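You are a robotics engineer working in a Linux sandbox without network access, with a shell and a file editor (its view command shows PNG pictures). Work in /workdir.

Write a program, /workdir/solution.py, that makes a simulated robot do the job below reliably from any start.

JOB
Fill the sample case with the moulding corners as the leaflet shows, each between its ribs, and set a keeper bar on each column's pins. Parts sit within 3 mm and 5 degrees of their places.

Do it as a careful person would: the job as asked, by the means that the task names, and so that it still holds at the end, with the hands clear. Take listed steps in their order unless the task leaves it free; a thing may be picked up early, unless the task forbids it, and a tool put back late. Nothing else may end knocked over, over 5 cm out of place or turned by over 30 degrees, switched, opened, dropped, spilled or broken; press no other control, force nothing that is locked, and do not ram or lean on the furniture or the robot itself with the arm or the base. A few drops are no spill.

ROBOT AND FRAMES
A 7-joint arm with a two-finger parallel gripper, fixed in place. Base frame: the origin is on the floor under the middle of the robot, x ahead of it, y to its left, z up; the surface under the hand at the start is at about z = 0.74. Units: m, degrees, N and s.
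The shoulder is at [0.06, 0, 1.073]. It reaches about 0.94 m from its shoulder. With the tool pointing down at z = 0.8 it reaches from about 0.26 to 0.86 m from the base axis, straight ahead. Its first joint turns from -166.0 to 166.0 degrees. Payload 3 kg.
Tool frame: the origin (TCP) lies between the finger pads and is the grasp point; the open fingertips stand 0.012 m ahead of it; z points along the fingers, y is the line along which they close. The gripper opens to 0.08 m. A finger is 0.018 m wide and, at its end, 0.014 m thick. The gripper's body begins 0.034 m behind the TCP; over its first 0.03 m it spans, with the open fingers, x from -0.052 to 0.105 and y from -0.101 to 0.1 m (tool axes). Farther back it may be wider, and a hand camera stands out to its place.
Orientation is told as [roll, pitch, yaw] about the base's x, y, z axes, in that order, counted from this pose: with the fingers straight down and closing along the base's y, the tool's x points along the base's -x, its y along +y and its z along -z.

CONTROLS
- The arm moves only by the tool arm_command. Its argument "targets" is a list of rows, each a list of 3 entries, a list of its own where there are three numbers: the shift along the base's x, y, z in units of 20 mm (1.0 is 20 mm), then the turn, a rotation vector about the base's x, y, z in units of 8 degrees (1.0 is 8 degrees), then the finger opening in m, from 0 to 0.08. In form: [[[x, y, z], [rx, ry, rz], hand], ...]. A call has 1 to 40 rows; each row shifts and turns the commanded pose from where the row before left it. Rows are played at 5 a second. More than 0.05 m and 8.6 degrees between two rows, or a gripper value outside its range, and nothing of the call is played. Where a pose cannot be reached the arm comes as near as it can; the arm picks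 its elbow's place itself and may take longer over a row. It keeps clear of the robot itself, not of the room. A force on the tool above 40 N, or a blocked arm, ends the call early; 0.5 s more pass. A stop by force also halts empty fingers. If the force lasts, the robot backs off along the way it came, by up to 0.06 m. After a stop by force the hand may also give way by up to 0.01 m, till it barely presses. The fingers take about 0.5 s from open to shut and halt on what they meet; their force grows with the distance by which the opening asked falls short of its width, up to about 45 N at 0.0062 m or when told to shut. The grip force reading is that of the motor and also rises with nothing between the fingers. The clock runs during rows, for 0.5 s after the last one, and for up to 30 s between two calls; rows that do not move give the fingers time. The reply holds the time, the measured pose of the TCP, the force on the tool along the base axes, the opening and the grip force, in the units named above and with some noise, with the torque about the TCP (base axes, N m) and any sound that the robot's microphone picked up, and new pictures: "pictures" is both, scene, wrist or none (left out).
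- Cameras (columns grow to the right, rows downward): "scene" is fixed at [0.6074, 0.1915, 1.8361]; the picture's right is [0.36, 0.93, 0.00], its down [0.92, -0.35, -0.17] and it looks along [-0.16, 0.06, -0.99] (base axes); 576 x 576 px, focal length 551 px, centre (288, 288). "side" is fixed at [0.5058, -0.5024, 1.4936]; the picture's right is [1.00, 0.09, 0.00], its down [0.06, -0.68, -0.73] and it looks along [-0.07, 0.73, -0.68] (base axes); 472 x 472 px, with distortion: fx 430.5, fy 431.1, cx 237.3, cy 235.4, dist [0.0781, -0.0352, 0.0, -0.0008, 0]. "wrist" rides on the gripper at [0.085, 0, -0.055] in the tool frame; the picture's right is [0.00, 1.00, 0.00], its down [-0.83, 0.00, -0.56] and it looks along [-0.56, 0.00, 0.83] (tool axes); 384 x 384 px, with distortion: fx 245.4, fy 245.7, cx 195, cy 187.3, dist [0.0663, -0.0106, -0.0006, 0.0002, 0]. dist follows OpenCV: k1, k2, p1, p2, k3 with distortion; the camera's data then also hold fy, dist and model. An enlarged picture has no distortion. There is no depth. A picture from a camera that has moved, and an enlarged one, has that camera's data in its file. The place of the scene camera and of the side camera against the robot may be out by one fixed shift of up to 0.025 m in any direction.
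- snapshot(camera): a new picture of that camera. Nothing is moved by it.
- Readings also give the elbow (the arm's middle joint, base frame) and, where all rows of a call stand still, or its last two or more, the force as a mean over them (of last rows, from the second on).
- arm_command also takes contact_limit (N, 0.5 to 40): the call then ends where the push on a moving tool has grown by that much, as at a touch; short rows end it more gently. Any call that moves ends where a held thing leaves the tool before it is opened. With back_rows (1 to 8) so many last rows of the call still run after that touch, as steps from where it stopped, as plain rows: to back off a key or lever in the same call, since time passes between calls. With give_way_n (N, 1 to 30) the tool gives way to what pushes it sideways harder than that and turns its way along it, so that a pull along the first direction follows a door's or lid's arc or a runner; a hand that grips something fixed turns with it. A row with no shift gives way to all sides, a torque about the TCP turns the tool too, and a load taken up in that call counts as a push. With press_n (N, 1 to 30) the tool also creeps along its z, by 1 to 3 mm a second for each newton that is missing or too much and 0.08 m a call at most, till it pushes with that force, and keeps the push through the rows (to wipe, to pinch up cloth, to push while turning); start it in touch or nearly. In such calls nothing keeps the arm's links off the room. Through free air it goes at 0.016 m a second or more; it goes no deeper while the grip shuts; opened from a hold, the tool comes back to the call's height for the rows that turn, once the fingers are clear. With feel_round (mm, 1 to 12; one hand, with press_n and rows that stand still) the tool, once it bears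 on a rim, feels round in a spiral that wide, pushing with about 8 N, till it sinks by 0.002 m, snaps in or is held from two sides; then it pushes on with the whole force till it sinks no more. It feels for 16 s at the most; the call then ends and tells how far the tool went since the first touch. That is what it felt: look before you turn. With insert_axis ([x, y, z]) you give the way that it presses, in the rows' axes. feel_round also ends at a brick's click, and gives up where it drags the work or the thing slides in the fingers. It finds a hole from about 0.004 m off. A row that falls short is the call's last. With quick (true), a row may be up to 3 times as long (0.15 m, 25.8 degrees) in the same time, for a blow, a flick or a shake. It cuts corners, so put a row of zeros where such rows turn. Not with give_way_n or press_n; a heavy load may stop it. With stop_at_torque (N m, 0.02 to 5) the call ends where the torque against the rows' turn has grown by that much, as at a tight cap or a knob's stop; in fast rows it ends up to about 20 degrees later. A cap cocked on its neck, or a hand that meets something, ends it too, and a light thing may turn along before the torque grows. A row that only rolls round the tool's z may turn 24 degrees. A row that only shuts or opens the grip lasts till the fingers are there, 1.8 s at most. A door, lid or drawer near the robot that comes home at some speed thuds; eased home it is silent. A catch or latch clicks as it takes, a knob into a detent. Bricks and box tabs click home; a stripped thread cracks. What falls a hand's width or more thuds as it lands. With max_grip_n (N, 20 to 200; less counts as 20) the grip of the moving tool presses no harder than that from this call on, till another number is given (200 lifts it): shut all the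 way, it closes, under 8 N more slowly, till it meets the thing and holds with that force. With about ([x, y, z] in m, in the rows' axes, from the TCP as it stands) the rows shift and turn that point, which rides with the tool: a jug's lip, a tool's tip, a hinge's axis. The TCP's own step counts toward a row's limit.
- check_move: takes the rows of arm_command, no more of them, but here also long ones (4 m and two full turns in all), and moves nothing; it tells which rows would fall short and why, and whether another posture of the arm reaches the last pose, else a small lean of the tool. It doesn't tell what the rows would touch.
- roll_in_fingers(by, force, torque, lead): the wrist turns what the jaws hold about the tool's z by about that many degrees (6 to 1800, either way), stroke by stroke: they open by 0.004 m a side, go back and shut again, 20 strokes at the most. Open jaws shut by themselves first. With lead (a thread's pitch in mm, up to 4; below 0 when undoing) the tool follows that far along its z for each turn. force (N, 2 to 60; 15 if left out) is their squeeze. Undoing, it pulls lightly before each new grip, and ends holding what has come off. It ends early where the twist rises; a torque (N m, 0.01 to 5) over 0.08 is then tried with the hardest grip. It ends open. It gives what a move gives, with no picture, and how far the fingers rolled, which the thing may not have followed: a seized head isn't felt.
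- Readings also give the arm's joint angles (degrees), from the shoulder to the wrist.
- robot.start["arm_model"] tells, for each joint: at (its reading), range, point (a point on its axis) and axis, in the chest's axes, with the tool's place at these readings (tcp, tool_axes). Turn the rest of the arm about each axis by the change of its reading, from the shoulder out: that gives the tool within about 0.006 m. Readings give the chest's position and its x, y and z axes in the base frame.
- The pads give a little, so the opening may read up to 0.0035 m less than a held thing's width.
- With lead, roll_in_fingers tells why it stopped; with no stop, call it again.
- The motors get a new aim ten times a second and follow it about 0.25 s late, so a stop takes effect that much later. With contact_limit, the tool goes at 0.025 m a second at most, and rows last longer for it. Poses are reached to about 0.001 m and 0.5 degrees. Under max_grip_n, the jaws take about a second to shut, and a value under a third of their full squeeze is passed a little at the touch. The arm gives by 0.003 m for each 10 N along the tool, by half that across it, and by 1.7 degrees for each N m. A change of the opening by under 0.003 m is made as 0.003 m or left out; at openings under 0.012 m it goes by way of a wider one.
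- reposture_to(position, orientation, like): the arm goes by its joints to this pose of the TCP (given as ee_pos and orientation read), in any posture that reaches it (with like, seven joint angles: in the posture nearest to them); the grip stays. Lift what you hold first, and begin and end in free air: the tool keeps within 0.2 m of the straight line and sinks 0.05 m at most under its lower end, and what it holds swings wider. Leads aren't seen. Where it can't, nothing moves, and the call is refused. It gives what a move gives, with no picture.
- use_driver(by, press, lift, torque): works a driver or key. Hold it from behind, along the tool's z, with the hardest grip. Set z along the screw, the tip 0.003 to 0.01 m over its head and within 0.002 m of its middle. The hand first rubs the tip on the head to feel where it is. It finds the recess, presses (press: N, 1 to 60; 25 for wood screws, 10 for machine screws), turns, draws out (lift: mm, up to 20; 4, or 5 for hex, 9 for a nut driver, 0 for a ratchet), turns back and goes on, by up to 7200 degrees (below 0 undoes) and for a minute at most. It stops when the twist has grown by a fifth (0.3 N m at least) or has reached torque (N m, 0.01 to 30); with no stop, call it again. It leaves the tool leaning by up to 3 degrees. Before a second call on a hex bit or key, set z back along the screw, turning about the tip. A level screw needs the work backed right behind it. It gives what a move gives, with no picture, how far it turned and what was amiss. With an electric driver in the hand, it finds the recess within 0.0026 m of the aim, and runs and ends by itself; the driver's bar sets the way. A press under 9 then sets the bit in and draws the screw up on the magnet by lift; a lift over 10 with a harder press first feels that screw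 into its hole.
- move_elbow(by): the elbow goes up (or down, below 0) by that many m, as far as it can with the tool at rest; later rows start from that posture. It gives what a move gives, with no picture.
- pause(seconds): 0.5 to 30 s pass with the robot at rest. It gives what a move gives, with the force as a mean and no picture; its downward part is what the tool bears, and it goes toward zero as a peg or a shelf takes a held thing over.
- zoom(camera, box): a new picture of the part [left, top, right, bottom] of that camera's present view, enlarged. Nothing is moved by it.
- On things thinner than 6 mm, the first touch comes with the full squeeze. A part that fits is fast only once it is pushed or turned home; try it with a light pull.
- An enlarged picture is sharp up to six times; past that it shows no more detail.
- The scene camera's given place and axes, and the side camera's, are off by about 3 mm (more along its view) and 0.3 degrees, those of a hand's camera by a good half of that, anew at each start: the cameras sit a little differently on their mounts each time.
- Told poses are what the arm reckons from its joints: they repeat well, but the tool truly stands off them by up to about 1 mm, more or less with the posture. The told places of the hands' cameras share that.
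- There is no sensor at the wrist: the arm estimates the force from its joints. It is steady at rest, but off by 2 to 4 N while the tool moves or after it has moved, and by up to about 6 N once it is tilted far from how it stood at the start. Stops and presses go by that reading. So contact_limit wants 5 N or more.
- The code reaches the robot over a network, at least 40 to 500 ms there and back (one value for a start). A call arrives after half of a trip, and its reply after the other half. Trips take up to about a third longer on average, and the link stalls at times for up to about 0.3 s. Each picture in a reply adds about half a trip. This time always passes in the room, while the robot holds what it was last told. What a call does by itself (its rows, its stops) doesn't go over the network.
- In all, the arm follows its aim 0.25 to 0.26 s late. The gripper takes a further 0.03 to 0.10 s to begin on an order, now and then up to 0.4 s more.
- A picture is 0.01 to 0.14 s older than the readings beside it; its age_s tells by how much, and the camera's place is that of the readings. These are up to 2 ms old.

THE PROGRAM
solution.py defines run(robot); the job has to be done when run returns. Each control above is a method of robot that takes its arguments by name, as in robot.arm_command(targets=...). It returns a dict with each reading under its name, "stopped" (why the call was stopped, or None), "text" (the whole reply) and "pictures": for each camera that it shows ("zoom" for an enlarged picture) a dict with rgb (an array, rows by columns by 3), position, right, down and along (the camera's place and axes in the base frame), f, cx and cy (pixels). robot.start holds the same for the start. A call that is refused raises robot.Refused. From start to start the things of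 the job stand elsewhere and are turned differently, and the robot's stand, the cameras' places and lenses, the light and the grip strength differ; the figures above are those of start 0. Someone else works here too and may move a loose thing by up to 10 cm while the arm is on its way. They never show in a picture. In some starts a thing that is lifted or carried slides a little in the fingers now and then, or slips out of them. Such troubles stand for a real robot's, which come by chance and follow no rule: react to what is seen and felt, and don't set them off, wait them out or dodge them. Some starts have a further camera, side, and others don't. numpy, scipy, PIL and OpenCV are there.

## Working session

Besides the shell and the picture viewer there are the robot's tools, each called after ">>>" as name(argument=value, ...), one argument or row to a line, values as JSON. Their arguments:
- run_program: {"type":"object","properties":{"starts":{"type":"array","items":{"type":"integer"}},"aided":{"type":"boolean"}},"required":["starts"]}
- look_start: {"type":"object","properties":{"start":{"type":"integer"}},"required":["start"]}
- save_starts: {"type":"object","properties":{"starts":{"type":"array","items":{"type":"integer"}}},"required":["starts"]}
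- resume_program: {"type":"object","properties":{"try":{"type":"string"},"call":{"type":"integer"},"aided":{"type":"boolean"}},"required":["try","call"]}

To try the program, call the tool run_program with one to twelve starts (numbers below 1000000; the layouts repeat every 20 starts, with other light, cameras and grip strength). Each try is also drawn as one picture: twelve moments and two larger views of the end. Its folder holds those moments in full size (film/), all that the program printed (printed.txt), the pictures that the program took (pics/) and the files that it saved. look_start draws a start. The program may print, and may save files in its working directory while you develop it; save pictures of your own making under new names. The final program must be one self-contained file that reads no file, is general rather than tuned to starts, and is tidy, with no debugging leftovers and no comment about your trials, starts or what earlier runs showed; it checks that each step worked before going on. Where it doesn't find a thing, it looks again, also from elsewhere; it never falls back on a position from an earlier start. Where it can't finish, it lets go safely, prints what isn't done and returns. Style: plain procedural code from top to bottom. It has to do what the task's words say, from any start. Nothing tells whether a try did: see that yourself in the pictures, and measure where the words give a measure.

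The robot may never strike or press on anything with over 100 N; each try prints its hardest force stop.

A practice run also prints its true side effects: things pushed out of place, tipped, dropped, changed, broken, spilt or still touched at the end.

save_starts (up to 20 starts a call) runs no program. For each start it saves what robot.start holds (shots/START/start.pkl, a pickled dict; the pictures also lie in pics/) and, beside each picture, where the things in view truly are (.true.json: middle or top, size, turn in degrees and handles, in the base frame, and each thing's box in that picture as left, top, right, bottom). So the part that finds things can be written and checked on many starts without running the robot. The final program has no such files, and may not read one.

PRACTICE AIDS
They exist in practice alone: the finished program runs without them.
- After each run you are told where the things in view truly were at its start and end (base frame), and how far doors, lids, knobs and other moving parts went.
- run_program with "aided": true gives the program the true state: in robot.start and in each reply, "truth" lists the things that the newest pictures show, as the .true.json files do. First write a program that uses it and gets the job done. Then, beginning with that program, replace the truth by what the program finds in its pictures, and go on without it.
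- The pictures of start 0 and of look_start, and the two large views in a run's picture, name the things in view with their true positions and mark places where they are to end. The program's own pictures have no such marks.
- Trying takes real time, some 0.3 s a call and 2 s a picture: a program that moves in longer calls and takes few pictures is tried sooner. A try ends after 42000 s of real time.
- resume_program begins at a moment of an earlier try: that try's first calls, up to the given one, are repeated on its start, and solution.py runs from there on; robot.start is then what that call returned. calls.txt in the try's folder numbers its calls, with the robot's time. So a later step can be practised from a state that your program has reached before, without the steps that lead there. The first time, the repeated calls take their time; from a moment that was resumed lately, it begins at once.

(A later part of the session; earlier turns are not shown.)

```bash
cd /workdir && sed -n 780,1104p solution.py
```

```text
        return -1
    _, y, z = local[(abs(local[:, 0]) < 0.011) & (local[:, 2] < 0.0105)].T
    thickness = np.interp(z, (-0.034, -0.007, 0.012), (0.028, 0.017, 0.014))
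    return np.min(abs(y) - thickness - WIDTH[kind] / 2, initial=0.02)


def cramp(job, tool, room):
    """The cost of a pose that folds the arm tightly or leaves the fingers little room."""
    return 150 * max(0, 0.25 - span(job, tool)) + 600 * max(0, 0.006 - room)


def obstacles_for(job, thing):
    """Points on the case's ribs, walls and pins and on the other things."""
    case = SHAPES["case"].points
    others = [apply(other.at, SHAPES[other.kind].points[::2]) for other in job.things
              if other is not thing and not other.lost]
    return np.concatenate([apply(job.case, case[case[:, 2] > 0.005]), *others])


def free_places(job, thing):
    """Poses on the mat, beside the case, where the thing can be set down for a new grip."""
    crowd = cKDTree(obstacles_for(job, thing)[:, :2])
    yaw, xs = (0, [0]) if thing.kind == "bar" else (135, np.arange(-0.09, 0.14, 0.02))
    places = [job.case @ pose((x, side * y, MAT_Z), yaw) for x, y, side in product(xs, (0.223, 0.275, 0.328), (1, -1))]
    places = [at for at in places if crowd.query(apply(at, SHAPES[thing.kind].points)[:, :2])[0].min() > 0.012]
    return sorted(places, key=lambda at: norm(at[:3, 3] - job.tool[:3, 3]) + 2 * abs(norm(at[:2, 3]) - 0.55))


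def choose_grip(job, thing, goals):
    """The best grip, the opening to come down with and the first of the goals that can be served; or None."""
    obstacles = obstacles_for(job, thing)
    outline = apply(thing.at, footprint(thing.kind))
    ground = grid((*outline.mean(0)[:2], outline[:, 2].min()), 0.11, 0.11, 0.004).reshape(-1, 3)
    picks = []
    for cost, grip in grips(thing.kind):
        tool = thing.at @ grip
        # The jaws right a thing that lies on a slant, so the hand need not roll all the way with it.
        roll = roll_of(tool)
        for share in (0, 0.5, 1) if abs(roll) > 3 else (0,):
            righted = grip @ pose(roll=share * roll)
            room = finger_room(job, thing.at @ righted, thing.kind, np.r_[obstacles, ground])
            if room > 0.002:
                cost += cramp(job, tool, room - 0.005) + share * abs(roll) / 5
                cost += 4 * sum(np.allclose(righted[:3, 3], other[:3, 3], atol=0.003) for other in thing.failed)
                picks.append((cost, grip, righted, room))
                break
    for goal in goals:
        options = [(cost + cramp(job, goal @ grip, room_there), righted, room) for cost, grip, righted, room in picks
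                   if (room_there := finger_room(job, goal @ grip, thing.kind, obstacles)) > 0.003]
        if options:
            _, grip, room = min(options, key=lambda option: option[0])
            return grip, WIDTH[thing.kind] + np.clip(room, 0.004, 0.018), goal
    return None


# ---------------------------------------------------------------- picking and placing

def holding(job):
    return job.opening == 0 and job.width > 0.005


def pick(job, thing, goals):
    """Look at the thing from close by and take it. Returns the goal to bring it to."""
    unwind(job)
    for _ in range(4):
        expected, choice = thing.at, choose_grip(job, thing, goals)
        if not choice:
            raise Setback("the hand finds no room to take it")
        grip, opening, goal = choice
        if not move(job, at_height(job, expected @ grip, TRAVEL), step=0.035, opening=opening):
            thing.failed.append(grip)
            raise Setback("the hand did not get over it")
        views, thing.lost = [look(job)], True
        middle = middle_of(thing.kind, inv(job.case) @ expected)
        candidates = [(thing, expected), *guesses(job, views, [thing], middle, (0.1, 0.1), middle[2:])]
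        identify(job, views, candidates, tumbled=False, least=FAIR_MATCH)
        if thing.lost:
            raise Setback("it is no longer where it was")
        if norm((thing.at @ grip - expected @ grip)[:3, 3]) < 0.004 and angle_between(thing.at, expected) < 4:
            break
    else:
        raise Setback("it is somewhere else at every look")

    tool = thing.at @ grip
    if move(job, raised(tool, 0.014), step=0.005, contact_limit=8):
        move(job, tool, step=0.002, contact_limit=8)
    if norm((job.tool - tool)[:3, 3]) > 0.003:
        thing.failed.append(grip)
        raise Setback("the fingers met something on the way down")
    if norm((job.tool - tool)[:2, 3]) > 0.0006:
        move(job, tool, contact_limit=8)
    job.held = thing
    job.grip = job.planned = grip @ pose(roll=roll_of(grip))
    move(job, opening=0)
    if not -0.003 < job.width - WIDTH[thing.kind] < 0.0015:
        thing.failed.append(grip)
        felt_width = job.width
        move(job, opening=max(opening, job.width + 0.006))
        raise Setback(f"the jaws closed to {1000 * felt_width:.0f} mm")
    thing.at = job.tool @ inv(job.grip)
    return goal


def see_grip(job, thing, view):
    """Measure how the thing sits in the fingers: it may have slid along or down them, or tipped."""
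    changes = [*product(np.linspace(-0.06, 0.06, 21), [0], [0]),
               *product((-0.005, 0, 0.005), (0, 0.005), range(-64, 9, 8))]
    slid = [job.tool @ pose((slide, 0, PAD + sink), pitch=tip) @ pose((0, 0, -PAD)) @ inv(job.planned)
            for slide, sink, tip in changes]
    at, match = follow([view], thing.kind, job.tool @ inv(job.grip), slid, (5, 0.7, 3, 2, 5, 1), pivot=job.tool)
    if match < FAIR_MATCH:
        raise Setback("it cannot be made out in the fingers")
    thing.at, job.grip = at, inv(at) @ job.tool
    if angle_between(job.grip, job.planned) > 12 or norm((job.grip - job.planned)[:3, 3]) > 0.005:
        raise Setback("it has slid too far in the fingers")


def low_way(job, thing, goal, clearance):
    """Tool poses over here and over the goal, between which the hand and its load just clear everything."""
    ends = [at_height(job, tool, 0) for tool in (job.aim, goal)]
    way = [inv(job.case) @ tool for tool in ends + straight_line(job, *ends, 0.01)]
    load = np.r_[apply(inv(job.grip), SHAPES[thing.kind].points[::3]), finger_faces(job.width)[:, 0]]
    swept = np.concatenate([apply(tool, load) for tool in way])
    below = apply(inv(job.case), obstacles_for(job, thing))
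    pairs = cKDTree(below[:, :2]).sparse_distance_matrix(cKDTree(swept[:, :2]), 0.01, output_type="ndarray")
    height = max(np.max(below[pairs["i"], 2] - swept[pairs["j"], 2], initial=0), WALL_TOP - swept[:, 2].min(),
                 PIN_TOP - min(apply(tool, HAND_POINTS)[:, 2].min() for tool in way))
    return [raised(tool, height + clearance) for tool in ends]


def carry(job, thing, *tools, step=0.005, contact_limit=8):
    """Move the hand with the thing through these poses, stopping at a touch. Returns whether it got there."""
    arrived = move(job, *tools, step=step, contact_limit=contact_limit)
    thing.at = job.tool @ inv(job.grip)
    if not holding(job):
        raise Setback("it slipped out of the fingers")
    return arrived


def bring_over(job, thing, goal):
    """Carry the thing over this pose, low so that it cannot fall far, and check the grip. Returns the view."""
    arrived = carry(job, thing, *low_way(job, thing, goal @ job.grip, 0.008), step=0.01, contact_limit=10)
    view = look(job)
    see_grip(job, thing, view)
    if not arrived:
        raise Setback("it met something on the way")
    return view


def steer(job, thing, goal):
    """Ease the held thing down to this pose in short moves, each making up for the last one's error."""
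    for above in [0.002] + [0] * 7:
        carry(job, thing, raised(goal, above) @ job.grip)
        if not above and mismatch(thing.kind, thing.at, goal, axes=2) < 0.0008:
            return


def place(job, thing, goal):
    """Lift the held thing, bring it in from the side, line it up by sight, lower it till it bears and let go."""
    bring_over(job, thing, thing.at)
    here, there = (inv(job.case) @ thing.at)[1, 3], (inv(job.case) @ goal)[1, 3]
    entry = pose(job.case[:3, 1] * (np.clip(here, -0.2, 0.2) - there)) @ goal
    if abs(there) < 0.15 and reachable(job, entry @ job.grip):
        bring_over(job, thing, entry)
    for _ in range(4):
        view = bring_over(job, thing, goal)
        covered = [mesh_of(thing), *meshes_near(job, job.tool[:3, 3], thing)]
        case, match = fit([view], "case", job.case, (1.5, 1.5, 1, 0.01, 0.01, 0.2), (4, 3, 2, 1.5),
                          pivot=goal, blockers=covered)
        target = case @ inv(job.case) @ goal if match > FAIR_MATCH else goal
        steer(job, thing, at_height(job, target, PIN_TOP + 0.004 if thing.kind == "bar" else RIB_TOP + 0.002))
        carry(job, thing, raised(target, -0.0015) @ job.grip, step=0.001, contact_limit=7)
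        if thing.at[2, 3] < target[2, 3] + 0.0035:
            move(job, opening=WIDTH[thing.kind] + 0.006)
            thing.at = target
            return
    raise Setback("it does not go down into its place")


def put_aside(job):
    """Lower whatever is still in the fingers onto a free place, as level as the hand allows, and let go."""
    thing = job.held
    if holding(job):
        obstacles, places = obstacles_for(job, thing), free_places(job, thing)
        for lean, at in product(sorted(range(-70, 71, 10), key=abs), places):
            tool = at @ job.grip @ pose(pitch=lean)
            if finger_room(job, tool, thing.kind, obstacles) > 0.005:
                move(job, *low_way(job, thing, tool, 0.02), step=0.01, contact_limit=10)
                break
        thing.at = job.tool @ inv(job.grip)
    if holding(job):
        move(job, at_height(job, job.aim, MAT_Z + 0.011), step=0.003, contact_limit=7)
        thing.at = job.tool @ inv(job.grip)
        move(job, opening=job.width + 0.008)
    rise(job)


def seated(job, thing):
    return not thing.lost and mismatch(thing.kind, thing.at, job.case @ thing.seat) < 0.003


def confirm(job, things, views):
    """Measure where these things lie, starting from where they were; those that are not there are lost."""
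    for thing in things:
        thing.at, match = follow(views, thing.kind, thing.at, [thing.at, raised(thing.at, 0.005)],
                                 (5, 5, 8, 10, 10, 6), blockers=meshes_near(job, thing.at[:3, 3], thing))
        thing.lost = match < FAIR_MATCH


def transfer(job, thing, goals):
    """Take the thing to the first of these poses that the hand can serve, and see where it comes to lie."""
    try:
        place(job, thing, pick(job, thing, goals))
        rise(job)
        confirm(job, [thing], [look(job)])
    except Setback as setback:
        print(f"{thing.name}: {setback}")
        put_aside(job)
        thing.lost = True
    if not seated(job, thing):
        search(job, thing)


def make_room(job, thing):
    """Move the nearest loose neighbour that the hand can take well away from the thing."""
    tree = cKDTree(apply(thing.at, SHAPES[thing.kind].points))

    def gap(other, at):
        return tree.query(apply(at, SHAPES[other.kind].points))[0].min()

    near = [other for other in job.things
            if other is not thing and not other.lost and not seated(job, other) and gap(other, other.at) < 0.025]
    for other in sorted(near, key=lambda other: gap(other, other.at)):
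        places = [at for at in free_places(job, other) if gap(other, at) > 0.03]
        if choose_grip(job, other, places):
            transfer(job, other, places)
            break
    search(job, thing)


def install(job, thing):
    """Get one thing onto its seat, if need be by way of a free place, starting over whenever a step fails."""
    for attempt in range(12):
        if seated(job, thing):
            return
        if attempt % 4 == 3:  # its neighbours may have been moved
            for other in job.things:
                other.lost = not seated(job, other)
            survey(job, 0)
        if thing.lost:
            search(job, thing)
        goals = [job.case @ thing.seat] + free_places(job, thing)
        nearer = [other for other in job.things
                  if other.kind == thing.kind and other.seat[0, 3] < thing.seat[0, 3] and seated(job, other)]
        if nearer:  # a column leaves the fingers room only when it is filled from its far end
            transfer(job, nearer[-1], free_places(job, nearer[-1]))
        elif choose_grip(job, thing, goals):
            transfer(job, thing, goals)
        else:
            make_room(job, thing)
    if not seated(job, thing):
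        raise Unfinished(f"the {thing.name} could not be seated")


def inspect(job, things):
    """Look over the whole case, and more closely where in doubt. Returns whether these things are seated."""
    confirm(job, things, look_at(job, *[((x, y, 0), 0.2, yaw, 10) for x, y, yaw in (
        (-0.08, -0.05, 30), (0.08, -0.06, 0), (0.08, 0.06, 0), (-0.08, 0.05, -30))]))
    for thing in things:
        if not seated(job, thing):
            search(job, thing)
    return all(seated(job, thing) for thing in things)


def install_all(job, things):
    """Seat these things in their order, then look over the case and redo what is not right."""
    for _ in range(3):
        for thing in things:
            install(job, thing)
        if inspect(job, things):
            return
    raise Unfinished("not everything stays in its place")


# ---------------------------------------------------------------- the job

def begin(robot):
    """What the steps share: the robot, the arm's measures, the last reading and what has been found."""
    model = robot.start["arm_model"]
    joints = np.array(model["point"])
    job = SimpleNamespace(robot=robot, opening=OPEN, held=None, grip=None, planned=None,
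                          mount=np.eye(4), balance=1, case=None, things=[],
                          shoulder=robot.start["chest position"] + joints[1],
                          arm_length=norm(joints[3] - joints[1]) + norm(joints[5] - joints[3]),
                          wrist=np.array(model["tool_axes"]) @ (joints[5] - model["tcp"]))
    take_reading(job, robot.start)
    job.aim = job.tool
    return job


def run(robot):
    job = begin(robot)
    home = job.tool
    try:
        calibrate(job, locate_case(job))
        corners = [SimpleNamespace(name=f"{profile} {colour} corner", kind=profile, colour=colour,
                                   seat=slot(column, row), at=None, lost=True, failed=[])
                   for column, (profile, colours) in enumerate(zip(PROFILES, read_leaflet(job)))
                   for row, colour in enumerate(colours)]
        bars = [SimpleNamespace(name=f"keeper bar for the {profile} column", kind="bar", colour="wood",
                                seat=pose((0, (1 - column) * COLUMN_PITCH, POST_TOP)), at=None, lost=True, failed=[])
                for column, profile in enumerate(PROFILES)]
        job.things = corners + bars
        survey(job, 0)
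        install_all(job, corners)
        install_all(job, bars)
        if not inspect(job, corners):
            raise Unfinished("a corner has shifted under its keeper bar")
        move(job, raised(job.tool, 0.05), home)
        print("Done: the 15 corners and the 3 keeper bars are in place.")
    except (Unfinished, robot.Refused) as reason:
        left = [thing.name for thing in job.things if not seated(job, thing)] if job.things else ["everything"]
        print(f"Stopped: {reason}. Not in place: {', '.join(left) or 'nothing'}.")
        if job.held:
            put_aside(job)
```

>>> run_program(
  starts=[200,201,202,203,204,205,207,208,209,210],
  aided=false,
)

```text
start 200: the program ran to its end; ended at 1054 s after 405 calls; force stops 0; side effects: none; picture: runs/023_start200/film.png
truly, at the start (base frame, m): flat black corner sample middle [0.231, 0.405, 0.76], turned -45.0 degrees; flat white corner sample middle [0.489, 0.032, 0.76], turned 135.0 degrees; flat gold corner sample middle [0.288, 0.462, 0.76], turned -45.0 degrees; flat red corner sample middle [0.547, 0.09, 0.76], turned -45.0 degrees; flat brown corner sample middle [0.27, 0.593, 0.76], turned -45.0 degrees; keeper bar middle [0.124, 0.565, 0.757], turned -45.0 degrees; round red corner sample middle [0.677, 0.072, 0.76], turned 135.0 degrees; round brown corner sample middle [0.174, 0.348, 0.76], turned -45.0 degrees; round black corner sample middle [0.659, 0.202, 0.76], turned -45.0 degrees; round gold corner sample middle [0.156, 0.479, 0.76], turned -45.0 degrees; round white corner sample middle [0.564, -0.042, 0.76], turned 135.0 degrees; keeper bar middle [0.697, -0.008, 0.757], turned -45.0 degrees; stepped white corner sample middle [0.212, 0.534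, 0.76], turned -45.0 degrees; stepped gold corner sample middle [0.619, 0.014, 0.76], turned -45.0 degrees; stepped brown corner sample middle [0.342, 0.516, 0.76], turned -45.0 degrees; stepped black corner sample middle [0.101, 0.423, 0.76], turned 135.0 degrees
truly, at the end (base frame, m): flat black corner sample middle [0.414, 0.413, 0.77], turned -45.0 degrees; flat white corner sample middle [0.379, 0.379, 0.77], turned -45.0 degrees; flat gold corner sample middle [0.345, 0.344, 0.77], turned -46.0 degrees; flat red corner sample middle [0.312, 0.311, 0.77], turned -45.0 degrees; flat brown corner sample middle [0.277, 0.277, 0.77], turned -46.0 degrees; keeper bar middle [0.344, 0.344, 0.785], turned -45.0 degrees; round red corner sample middle [0.482, 0.341, 0.77], turned -45.0 degrees; round brown corner sample middle [0.449, 0.307, 0.77], turned -45.0 degrees; round black corner sample middle [0.415, 0.273, 0.77], turned -45.0 degrees; round gold corner sample middle [0.381, 0.239, 0.77], turned -45.0 degrees; round white corner sample middle [0.347, 0.205, 0.77], turned -45.0 degrees; keeper bar middle [0.415, 0.273, 0.785], turned -45.0 degrees; stepped white corner sample middle [0.552, 0.269, 0.77], turned -45.0 degrees; stepped gold corner sample middle [0.518, 0.235, 0.77], turned -45.0 degrees; stepped brown corner sample middle [0.485, 0.201, 0.77], turned -45.0 degrees; stepped black corner sample middle [0.451, 0.168, 0.77], turned -45.0 degrees
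flat black corner: it has slid too far in the fingers
Done: the 15 corners and the 3 keeper bars are in place.

start 201: the program ran to its end; ended at 867 s after 373 calls; force stops 0; side effects: none; picture: runs/023_start201/film.png
truly, at the start (base frame, m): flat black corner sample middle [0.196, 0.441, 0.76], turned -45.0 degrees; flat white corner sample middle [0.453, 0.067, 0.76], turned 135.0 degrees; flat gold corner sample middle [0.253, 0.497, 0.76], turned -45.0 degrees; flat red corner sample middle [0.511, 0.125, 0.76], turned -45.0 degrees; flat brown corner sample middle [0.235, 0.628, 0.76], turned -45.0 degrees; keeper bar middle [0.088, 0.6, 0.757], turned -45.0 degrees; round red corner sample middle [0.642, 0.107, 0.76], turned 135.0 degrees; round brown corner sample middle [0.138, 0.383, 0.76], turned -45.0 degrees; round black corner sample middle [0.623, 0.237, 0.76], turned -45.0 degrees; round gold corner sample middle [0.121, 0.514, 0.76], turned -45.0 degrees; round white corner sample middle [0.528, -0.006, 0.76], turned 135.0 degrees; keeper bar middle [0.661, 0.028, 0.757], turned -45.0 degrees; stepped white corner sample middle [0.176, 0.569, 0.76], turned -45.0 degrees; stepped gold corner sample middle [0.584, 0.049, 0.76], turned -45.0 degrees; stepped brown corner sample middle [0.307, 0.552, 0.76], turned -45.0 degrees; stepped black corner sample middle [0.066, 0.459, 0.76], turned 135.0 degrees
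truly, at the end (base frame, m): flat black corner sample middle [0.378, 0.448, 0.77], turned -45.0 degrees; flat white corner sample middle [0.343, 0.415, 0.77], turned -45.0 degrees; flat gold corner sample middle [0.31, 0.381, 0.77], turned -46.0 degrees; flat red corner sample middle [0.277, 0.347, 0.77], turned -45.0 degrees; flat brown corner sample middle [0.243, 0.312, 0.77], turned -46.0 degrees; keeper bar middle [0.31, 0.38, 0.785], turned -45.0 degrees; round red corner sample middle [0.447, 0.377, 0.77], turned -45.0 degrees; round brown corner sample middle [0.413, 0.342, 0.77], turned -45.0 degrees; round black corner sample middle [0.38, 0.309, 0.77], turned -45.0 degrees; round gold corner sample middle [0.346, 0.275, 0.77], turned -45.0 degrees; round white corner sample middle [0.311, 0.241, 0.77], turned -45.0 degrees; keeper bar middle [0.379, 0.309, 0.785], turned -45.0 degrees; stepped white corner sample middle [0.517, 0.306, 0.77], turned -46.0 degrees; stepped gold corner sample middle [0.483, 0.271, 0.77], turned -45.0 degrees; stepped brown corner sample middle [0.45, 0.237, 0.77], turned -45.0 degrees; stepped black corner sample middle [0.415, 0.204, 0.77], turned -45.0 degrees
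Done: the 15 corners and the 3 keeper bars are in place.

start 202: the program ran to its end; ended at 433 s after 191 calls; force stops 0; side effects: none; picture: runs/023_start202/film.png
truly, at the start (base frame, m): flat black corner sample middle [0.161, 0.476, 0.76], turned -45.0 degrees; flat white corner sample middle [0.418, 0.102, 0.76], turned 135.0 degrees; flat gold corner sample middle [0.217, 0.533, 0.76], turned -45.0 degrees; flat red corner sample middle [0.476, 0.161, 0.76], turned -45.0 degrees; flat brown corner sample middle [0.199, 0.663, 0.76], turned -45.0 degrees; keeper bar middle [0.053, 0.636, 0.757], turned -45.0 degrees; round red corner sample middle [0.606, 0.142, 0.76], turned 135.0 degrees; round brown corner sample middle [0.103, 0.418, 0.76], turned -45.0 degrees; round black corner sample middle [0.588, 0.273, 0.76], turned -45.0 degrees; round gold corner sample middle [0.085, 0.549, 0.76], turned -45.0 degrees; round white corner sample middle [0.493, 0.029, 0.76], turned 135.0 degrees; keeper bar middle [0.626, 0.063, 0.757], turned -45.0 degrees; stepped white corner sample middle [0.141, 0.605, 0.76], turned -45.0 degrees; stepped gold corner sample middle [0.548, 0.084, 0.76], turned -45.0 degrees; stepped brown corner sample middle [0.272, 0.587, 0.76], turned -45.0 degrees; stepped black corner sample middle [0.03, 0.494, 0.76], turned 135.0 degrees
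truly, at the end (base frame, m): flat black corner sample middle [0.343, 0.483, 0.77], turned -45.0 degrees; flat white corner sample middle [0.309, 0.45, 0.77], turned -45.0 degrees; flat gold corner sample middle [0.283, 0.569, 0.76], turned -44.0 degrees; flat red corner sample middle [0.476, 0.161, 0.76], turned -45.0 degrees; flat brown corner sample middle [0.2, 0.663, 0.76], turned -45.0 degrees; keeper bar middle [0.053, 0.636, 0.757], turned -45.0 degrees; round red corner sample middle [0.606, 0.142, 0.76], turned 135.0 degrees; round brown corner sample middle [0.103, 0.418, 0.76], turned -45.0 degrees; round black corner sample middle [0.588, 0.273, 0.76], turned -45.0 degrees; round gold corner sample middle [0.085, 0.549, 0.76], turned -45.0 degrees; round white corner sample middle [0.493, 0.029, 0.76], turned 135.0 degrees; keeper bar middle [0.626, 0.063, 0.757], turned -45.0 degrees; stepped white corner sample middle [0.141, 0.605, 0.76], turned -45.0 degrees; stepped gold corner sample middle [0.548, 0.084, 0.76], turned -45.0 degrees; stepped brown corner sample middle [0.299, 0.601, 0.76], turned -27.0 degrees; stepped black corner sample middle [0.03, 0.494, 0.76], turned 135.0 degrees
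flat black corner: it has slid too far in the fingers
flat gold corner: the hand finds no room to take it
Stopped: the flat gold corner could not be seated. Not in place: flat gold corner, flat red corner, flat brown corner, round red corner, round brown corner, round black corner, round gold corner, round white corner, stepped white corner, stepped gold corner, stepped brown corner, stepped black corner, stepped red corner, keeper bar for the flat column, keeper bar for the round column, keeper bar for the stepped column.

start 203: the program ran to its end; ended at 968 s after 382 calls; force stops 0; side effects: none; picture: runs/023_start203/film.png
truly, at the start (base frame, m): flat black corner sample middle [0.196, 0.441, 0.76], turned -45.0 degrees; flat white corner sample middle [0.453, 0.067, 0.76], turned 135.0 degrees; flat gold corner sample middle [0.253, 0.497, 0.76], turned -45.0 degrees; flat red corner sample middle [0.511, 0.125, 0.76], turned -45.0 degrees; flat brown corner sample middle [0.235, 0.628, 0.76], turned -45.0 degrees; keeper bar middle [0.088, 0.6, 0.757], turned -45.0 degrees; round red corner sample middle [0.642, 0.107, 0.76], turned 135.0 degrees; round brown corner sample middle [0.138, 0.383, 0.76], turned -45.0 degrees; round black corner sample middle [0.623, 0.237, 0.76], turned -45.0 degrees; round gold corner sample middle [0.121, 0.514, 0.76], turned -45.0 degrees; round white corner sample middle [0.528, -0.006, 0.76], turned 135.0 degrees; keeper bar middle [0.661, 0.028, 0.757], turned -45.0 degrees; stepped white corner sample middle [0.176, 0.569, 0.76], turned -45.0 degrees; stepped gold corner sample middle [0.584, 0.049, 0.76], turned -45.0 degrees; stepped brown corner sample middle [0.307, 0.552, 0.76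], turned -45.0 degrees; stepped black corner sample middle [0.066, 0.459, 0.76], turned 135.0 degrees
truly, at the end (base frame, m): flat black corner sample middle [0.378, 0.448, 0.77], turned -46.0 degrees; flat white corner sample middle [0.343, 0.414, 0.77], turned -45.0 degrees; flat gold corner sample middle [0.31, 0.38, 0.77], turned -45.0 degrees; flat red corner sample middle [0.275, 0.346, 0.77], turned -46.0 degrees; flat brown corner sample middle [0.242, 0.313, 0.77], turned -46.0 degrees; keeper bar middle [0.381, 0.309, 0.785], turned -45.0 degrees; round red corner sample middle [0.448, 0.377, 0.77], turned -45.0 degrees; round brown corner sample middle [0.414, 0.343, 0.77], turned -45.0 degrees; round black corner sample middle [0.38, 0.309, 0.77], turned -44.0 degrees; round gold corner sample middle [0.345, 0.274, 0.77], turned -45.0 degrees; round white corner sample middle [0.311, 0.24, 0.77], turned -45.0 degrees; keeper bar middle [0.309, 0.38, 0.785], turned -45.0 degrees; stepped white corner sample middle [0.517, 0.306, 0.77], turned -45.0 degrees; stepped gold corner sample middle [0.484, 0.271, 0.77], turned -46.0 degrees; stepped brown corner sample middle [0.45, 0.236, 0.77], turned -45.0 degrees; stepped black corner sample middle [0.415, 0.203, 0.77], turned -45.0 degrees
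Done: the 15 corners and the 3 keeper bars are in place.

start 204: the program ran to its end; ended at 1093 s after 417 calls; force stops 0; side effects: none; picture: runs/023_start204/film.png
truly, at the start (base frame, m): flat black corner sample middle [0.231, 0.617, 0.76], turned -45.0 degrees; flat white corner sample middle [0.489, 0.244, 0.76], turned 135.0 degrees; flat gold corner sample middle [0.288, 0.674, 0.76], turned -45.0 degrees; flat red corner sample middle [0.547, 0.302, 0.76], turned -45.0 degrees; flat brown corner sample middle [0.27, 0.805, 0.76], turned -45.0 degrees; keeper bar middle [0.124, 0.777, 0.757], turned -45.0 degrees; round red corner sample middle [0.677, 0.284, 0.76], turned 135.0 degrees; round brown corner sample middle [0.174, 0.56, 0.76], turned -45.0 degrees; round black corner sample middle [0.659, 0.414, 0.76], turned -45.0 degrees; round gold corner sample middle [0.156, 0.691, 0.76], turned -45.0 degrees; round white corner sample middle [0.564, 0.171, 0.76], turned 135.0 degrees; keeper bar middle [0.697, 0.204, 0.757], turned -45.0 degrees; stepped white corner sample middle [0.212, 0.746, 0.76], turned -45.0 degrees; stepped gold corner sample middle [0.619, 0.226, 0.76], turned -45.0 degrees; stepped brown corner sample middle [0.342, 0.729, 0.76], turned -45.0 degrees; stepped black corner sample middle [0.101, 0.635, 0.76], turned 135.0 degrees
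truly, at the end (base frame, m): flat black corner sample middle [0.414, 0.625, 0.77], turned -45.0 degrees; flat white corner sample middle [0.379, 0.59, 0.77], turned -45.0 degrees; flat gold corner sample middle [0.345, 0.557, 0.77], turned -45.0 degrees; flat red corner sample middle [0.311, 0.524, 0.77], turned -46.0 degrees; flat brown corner sample middle [0.277, 0.488, 0.77], turned -45.0 degrees; keeper bar middle [0.344, 0.556, 0.785], turned -45.0 degrees; round red corner sample middle [0.483, 0.552, 0.77], turned -45.0 degrees; round brown corner sample middle [0.449, 0.52, 0.77], turned -45.0 degrees; round black corner sample middle [0.416, 0.486, 0.77], turned -45.0 degrees; round gold corner sample middle [0.381, 0.451, 0.77], turned -45.0 degrees; round white corner sample middle [0.346, 0.418, 0.77], turned -45.0 degrees; keeper bar middle [0.415, 0.485, 0.785], turned -45.0 degrees; stepped white corner sample middle [0.552, 0.481, 0.77], turned -45.0 degrees; stepped gold corner sample middle [0.519, 0.448, 0.77], turned -45.0 degrees; stepped brown corner sample middle [0.485, 0.413, 0.77], turned -45.0 degrees; stepped black corner sample middle [0.451, 0.38, 0.77], turned -45.0 degrees
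flat brown corner: the fingers met something on the way down
stepped white corner: it slipped out of the fingers
stepped white corner: it slipped out of the fingers
Done: the 15 corners and the 3 keeper bars are in place.

start 205: the program ran to its end; ended at 1086 s after 429 calls; force stops 0; side effects: none; picture: runs/023_start205/film.png
truly, at the start (base frame, m): flat black corner sample middle [0.196, 0.441, 0.76], turned -45.0 degrees; flat white corner sample middle [0.453, 0.067, 0.76], turned 135.0 degrees; flat gold corner sample middle [0.253, 0.497, 0.76], turned -45.0 degrees; flat red corner sample middle [0.511, 0.125, 0.76], turned -45.0 degrees; flat brown corner sample middle [0.235, 0.628, 0.76], turned -45.0 degrees; keeper bar middle [0.088, 0.6, 0.757], turned -45.0 degrees; round red corner sample middle [0.642, 0.107, 0.76], turned 135.0 degrees; round brown corner sample middle [0.138, 0.383, 0.76], turned -45.0 degrees; round black corner sample middle [0.623, 0.237, 0.76], turned -45.0 degrees; round gold corner sample middle [0.121, 0.514, 0.76], turned -45.0 degrees; round white corner sample middle [0.528, -0.006, 0.76], turned 135.0 degrees; keeper bar middle [0.661, 0.028, 0.757], turned -45.0 degrees; stepped white corner sample middle [0.176, 0.569, 0.76], turned -45.0 degrees; stepped gold corner sample middle [0.584, 0.049, 0.76], turned -45.0 degrees; stepped brown corner sample middle [0.307, 0.552, 0.76], turned -45.0 degrees; stepped black corner sample middle [0.066, 0.459, 0.76], turned 135.0 degrees
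truly, at the end (base frame, m): flat black corner sample middle [0.378, 0.448, 0.77], turned -46.0 degrees; flat white corner sample middle [0.344, 0.414, 0.77], turned -45.0 degrees; flat gold corner sample middle [0.31, 0.38, 0.77], turned -45.0 degrees; flat red corner sample middle [0.277, 0.347, 0.77], turned -45.0 degrees; flat brown corner sample middle [0.242, 0.312, 0.77], turned -45.0 degrees; keeper bar middle [0.309, 0.379, 0.785], turned -45.0 degrees; round red corner sample middle [0.448, 0.377, 0.77], turned -45.0 degrees; round brown corner sample middle [0.414, 0.343, 0.77], turned -45.0 degrees; round black corner sample middle [0.38, 0.309, 0.77], turned -45.0 degrees; round gold corner sample middle [0.346, 0.275, 0.77], turned -44.0 degrees; round white corner sample middle [0.312, 0.241, 0.77], turned -45.0 degrees; keeper bar middle [0.38, 0.308, 0.785], turned -45.0 degrees; stepped white corner sample middle [0.518, 0.305, 0.77], turned -45.0 degrees; stepped gold corner sample middle [0.483, 0.271, 0.77], turned -45.0 degrees; stepped brown corner sample middle [0.449, 0.237, 0.77], turned -45.0 degrees; stepped black corner sample middle [0.415, 0.203, 0.77], turned -44.0 degrees
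round black corner: it slipped out of the fingers
round black corner: the jaws closed to 0 mm
round black corner: it slipped out of the fingers
Done: the 15 corners and the 3 keeper bars are in place.

start 207: the program ran to its end; ended at 959 s after 376 calls; force stops 1, the hardest at 40 N; side effects: none; picture: runs/023_start207/film.png
truly, at the start (base frame, m): flat black corner sample middle [0.231, 0.476, 0.76], turned -45.0 degrees; flat white corner sample middle [0.489, 0.102, 0.76], turned 135.0 degrees; flat gold corner sample middle [0.288, 0.533, 0.76], turned -45.0 degrees; flat red corner sample middle [0.547, 0.161, 0.76], turned -45.0 degrees; flat brown corner sample middle [0.27, 0.663, 0.76], turned -45.0 degrees; keeper bar middle [0.124, 0.636, 0.757], turned -45.0 degrees; round red corner sample middle [0.677, 0.142, 0.76], turned 135.0 degrees; round brown corner sample middle [0.174, 0.418, 0.76], turned -45.0 degrees; round black corner sample middle [0.659, 0.273, 0.76], turned -45.0 degrees; round gold corner sample middle [0.156, 0.549, 0.76], turned -45.0 degrees; round white corner sample middle [0.564, 0.029, 0.76], turned 135.0 degrees; keeper bar middle [0.697, 0.063, 0.757], turned -45.0 degrees; stepped white corner sample middle [0.212, 0.605, 0.76], turned -45.0 degrees; stepped gold corner sample middle [0.619, 0.084, 0.76], turned -45.0 degrees; stepped brown corner sample middle [0.342, 0.587, 0.76], turned -45.0 degrees; stepped black corner sample middle [0.101, 0.494, 0.76], turned 135.0 degrees
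truly, at the end (base frame, m): flat black corner sample middle [0.414, 0.483, 0.77], turned -45.0 degrees; flat white corner sample middle [0.38, 0.45, 0.77], turned -46.0 degrees; flat gold corner sample middle [0.345, 0.416, 0.77], turned -46.0 degrees; flat red corner sample middle [0.312, 0.382, 0.77], turned -46.0 degrees; flat brown corner sample middle [0.277, 0.348, 0.77], turned -45.0 degrees; keeper bar middle [0.415, 0.345, 0.785], turned -45.0 degrees; round red corner sample middle [0.482, 0.412, 0.77], turned -45.0 degrees; round brown corner sample middle [0.449, 0.377, 0.77], turned -45.0 degrees; round black corner sample middle [0.415, 0.344, 0.77], turned -45.0 degrees; round gold corner sample middle [0.381, 0.311, 0.77], turned -45.0 degrees; round white corner sample middle [0.347, 0.276, 0.77], turned -45.0 degrees; keeper bar middle [0.344, 0.415, 0.785], turned -45.0 degrees; stepped white corner sample middle [0.553, 0.34, 0.77], turned -45.0 degrees; stepped gold corner sample middle [0.518, 0.306, 0.77], turned -45.0 degrees; stepped brown corner sample middle [0.484, 0.272, 0.77], turned -45.0 degrees; stepped black corner sample middle [0.451, 0.238, 0.77], turned -45.0 degrees
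Done: the 15 corners and the 3 keeper bars are in place.

start 208: the program ran to its end; ended at 913 s after 385 calls; force stops 0; side effects: none; picture: runs/023_start208/film.png
truly, at the start (base frame, m): flat black corner sample middle [0.196, 0.582, 0.76], turned -45.0 degrees; flat white corner sample middle [0.453, 0.209, 0.76], turned 135.0 degrees; flat gold corner sample middle [0.253, 0.639, 0.76], turned -45.0 degrees; flat red corner sample middle [0.511, 0.267, 0.76], turned -45.0 degrees; flat brown corner sample middle [0.235, 0.769, 0.76], turned -45.0 degrees; keeper bar middle [0.088, 0.742, 0.757], turned -45.0 degrees; round red corner sample middle [0.642, 0.248, 0.76], turned 135.0 degrees; round brown corner sample middle [0.138, 0.524, 0.76], turned -45.0 degrees; round black corner sample middle [0.65, 0.37, 0.76], turned -155.0 degrees; round gold corner sample middle [0.121, 0.655, 0.76], turned -45.0 degrees; round white corner sample middle [0.528, 0.135, 0.76], turned 135.0 degrees; keeper bar middle [0.661, 0.169, 0.757], turned -45.0 degrees; stepped white corner sample middle [0.176, 0.711, 0.76], turned -45.0 degrees; stepped gold corner sample middle [0.584, 0.19, 0.76], turned -45.0 degrees; stepped brown corner sample middle [0.307, 0.693, 0.76], turned -45.0 degrees; stepped black corner sample middle [0.066, 0.6, 0.76], turned 135.0 degrees
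truly, at the end (base frame, m): flat black corner sample middle [0.377, 0.59, 0.77], turned -44.0 degrees; flat white corner sample middle [0.344, 0.555, 0.77], turned -45.0 degrees; flat gold corner sample middle [0.311, 0.522, 0.77], turned -45.0 degrees; flat red corner sample middle [0.276, 0.488, 0.77], turned -46.0 degrees; flat brown corner sample middle [0.243, 0.453, 0.77], turned -45.0 degrees; keeper bar middle [0.309, 0.521, 0.785], turned -45.0 degrees; round red corner sample middle [0.448, 0.518, 0.77], turned -45.0 degrees; round brown corner sample middle [0.414, 0.484, 0.77], turned -45.0 degrees; round black corner sample middle [0.38, 0.45, 0.77], turned -45.0 degrees; round gold corner sample middle [0.345, 0.416, 0.77], turned -45.0 degrees; round white corner sample middle [0.311, 0.383, 0.77], turned -45.0 degrees; keeper bar middle [0.379, 0.45, 0.785], turned -45.0 degrees; stepped white corner sample middle [0.518, 0.446, 0.77], turned -45.0 degrees; stepped gold corner sample middle [0.483, 0.412, 0.77], turned -45.0 degrees; stepped brown corner sample middle [0.449, 0.379, 0.77], turned -45.0 degrees; stepped black corner sample middle [0.415, 0.345, 0.77], turned -45.0 degrees
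stepped red corner: it slipped out of the fingers
Done: the 15 corners and the 3 keeper bars are in place.

start 209: the program ran to its end; ended at 1037 s after 371 calls; force stops 0; side effects: none; picture: runs/023_start209/film.png
truly, at the start (base frame, m): flat black corner sample middle [0.231, 0.617, 0.76], turned -45.0 degrees; flat white corner sample middle [0.489, 0.244, 0.76], turned 135.0 degrees; flat gold corner sample middle [0.288, 0.674, 0.76], turned -45.0 degrees; flat red corner sample middle [0.547, 0.302, 0.76], turned -45.0 degrees; flat brown corner sample middle [0.27, 0.805, 0.76], turned -45.0 degrees; keeper bar middle [0.124, 0.777, 0.757], turned -45.0 degrees; round red corner sample middle [0.677, 0.284, 0.76], turned 135.0 degrees; round brown corner sample middle [0.174, 0.56, 0.76], turned -45.0 degrees; round black corner sample middle [0.659, 0.414, 0.76], turned -45.0 degrees; round gold corner sample middle [0.156, 0.691, 0.76], turned -45.0 degrees; round white corner sample middle [0.564, 0.171, 0.76], turned 135.0 degrees; keeper bar middle [0.697, 0.204, 0.757], turned -45.0 degrees; stepped white corner sample middle [0.212, 0.746, 0.76], turned -45.0 degrees; stepped gold corner sample middle [0.619, 0.226, 0.76], turned -45.0 degrees; stepped brown corner sample middle [0.342, 0.729, 0.76], turned -45.0 degrees; stepped black corner sample middle [0.101, 0.635, 0.76], turned 135.0 degrees
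truly, at the end (base frame, m): flat black corner sample middle [0.414, 0.625, 0.77], turned -45.0 degrees; flat white corner sample middle [0.379, 0.591, 0.77], turned -45.0 degrees; flat gold corner sample middle [0.346, 0.556, 0.77], turned -45.0 degrees; flat red corner sample middle [0.311, 0.523, 0.77], turned -45.0 degrees; flat brown corner sample middle [0.278, 0.489, 0.77], turned -45.0 degrees; keeper bar middle [0.344, 0.556, 0.785], turned -45.0 degrees; round red corner sample middle [0.483, 0.553, 0.77], turned -45.0 degrees; round brown corner sample middle [0.449, 0.519, 0.77], turned -45.0 degrees; round black corner sample middle [0.415, 0.485, 0.77], turned -45.0 degrees; round gold corner sample middle [0.38, 0.451, 0.77], turned -45.0 degrees; round white corner sample middle [0.347, 0.418, 0.77], turned -45.0 degrees; keeper bar middle [0.415, 0.486, 0.785], turned -45.0 degrees; stepped white corner sample middle [0.552, 0.481, 0.77], turned -45.0 degrees; stepped gold corner sample middle [0.519, 0.447, 0.77], turned -45.0 degrees; stepped brown corner sample middle [0.485, 0.414, 0.77], turned -45.0 degrees; stepped black corner sample middle [0.45, 0.379, 0.77], turned -45.0 degrees
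Done: the 15 corners and the 3 keeper bars are in place.

start 210: the program ran to its end; ended at 971 s after 408 calls; force stops 0; side effects: none; picture: runs/023_start210/film.png
truly, at the start (base frame, m): flat black corner sample middle [0.196, 0.511, 0.76], turned -45.0 degrees; flat white corner sample middle [0.453, 0.138, 0.76], turned 135.0 degrees; flat gold corner sample middle [0.253, 0.568, 0.76], turned -45.0 degrees; flat red corner sample middle [0.511, 0.196, 0.76], turned -45.0 degrees; flat brown corner sample middle [0.235, 0.699, 0.76], turned -45.0 degrees; keeper bar middle [0.088, 0.671, 0.757], turned -45.0 degrees; round red corner sample middle [0.642, 0.178, 0.76], turned 135.0 degrees; round brown corner sample middle [0.138, 0.454, 0.76], turned -45.0 degrees; round black corner sample middle [0.623, 0.308, 0.76], turned -45.0 degrees; round gold corner sample middle [0.121, 0.585, 0.76], turned -45.0 degrees; round white corner sample middle [0.528, 0.065, 0.76], turned 135.0 degrees; keeper bar middle [0.661, 0.098, 0.757], turned -45.0 degrees; stepped white corner sample middle [0.176, 0.64, 0.76], turned -45.0 degrees; stepped gold corner sample middle [0.584, 0.12, 0.76], turned -45.0 degrees; stepped brown corner sample middle [0.307, 0.622, 0.76], turned -45.0 degrees; stepped black corner sample middle [0.066, 0.529, 0.76], turned 135.0 degrees
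truly, at the end (base frame, m): flat black corner sample middle [0.378, 0.519, 0.77], turned -45.0 degrees; flat white corner sample middle [0.344, 0.485, 0.77], turned -45.0 degrees; flat gold corner sample middle [0.31, 0.451, 0.77], turned -45.0 degrees; flat red corner sample middle [0.276, 0.417, 0.77], turned -45.0 degrees; flat brown corner sample middle [0.241, 0.383, 0.77], turned -45.0 degrees; keeper bar middle [0.309, 0.45, 0.785], turned -45.0 degrees; round red corner sample middle [0.446, 0.447, 0.77], turned -45.0 degrees; round brown corner sample middle [0.413, 0.414, 0.77], turned -45.0 degrees; round black corner sample middle [0.379, 0.38, 0.77], turned -45.0 degrees; round gold corner sample middle [0.346, 0.346, 0.77], turned -45.0 degrees; round white corner sample middle [0.311, 0.311, 0.77], turned -45.0 degrees; keeper bar middle [0.38, 0.38, 0.785], turned -45.0 degrees; stepped white corner sample middle [0.517, 0.376, 0.77], turned -45.0 degrees; stepped gold corner sample middle [0.483, 0.342, 0.77], turned -45.0 degrees; stepped brown corner sample middle [0.449, 0.307, 0.77], turned -45.0 degrees; stepped black corner sample middle [0.415, 0.274, 0.77], turned -45.0 degrees
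flat red corner: it has slid too far in the fingers
round brown corner: it slipped out of the fingers
Done: the 15 corners and the 3 keeper bars are in place.
```

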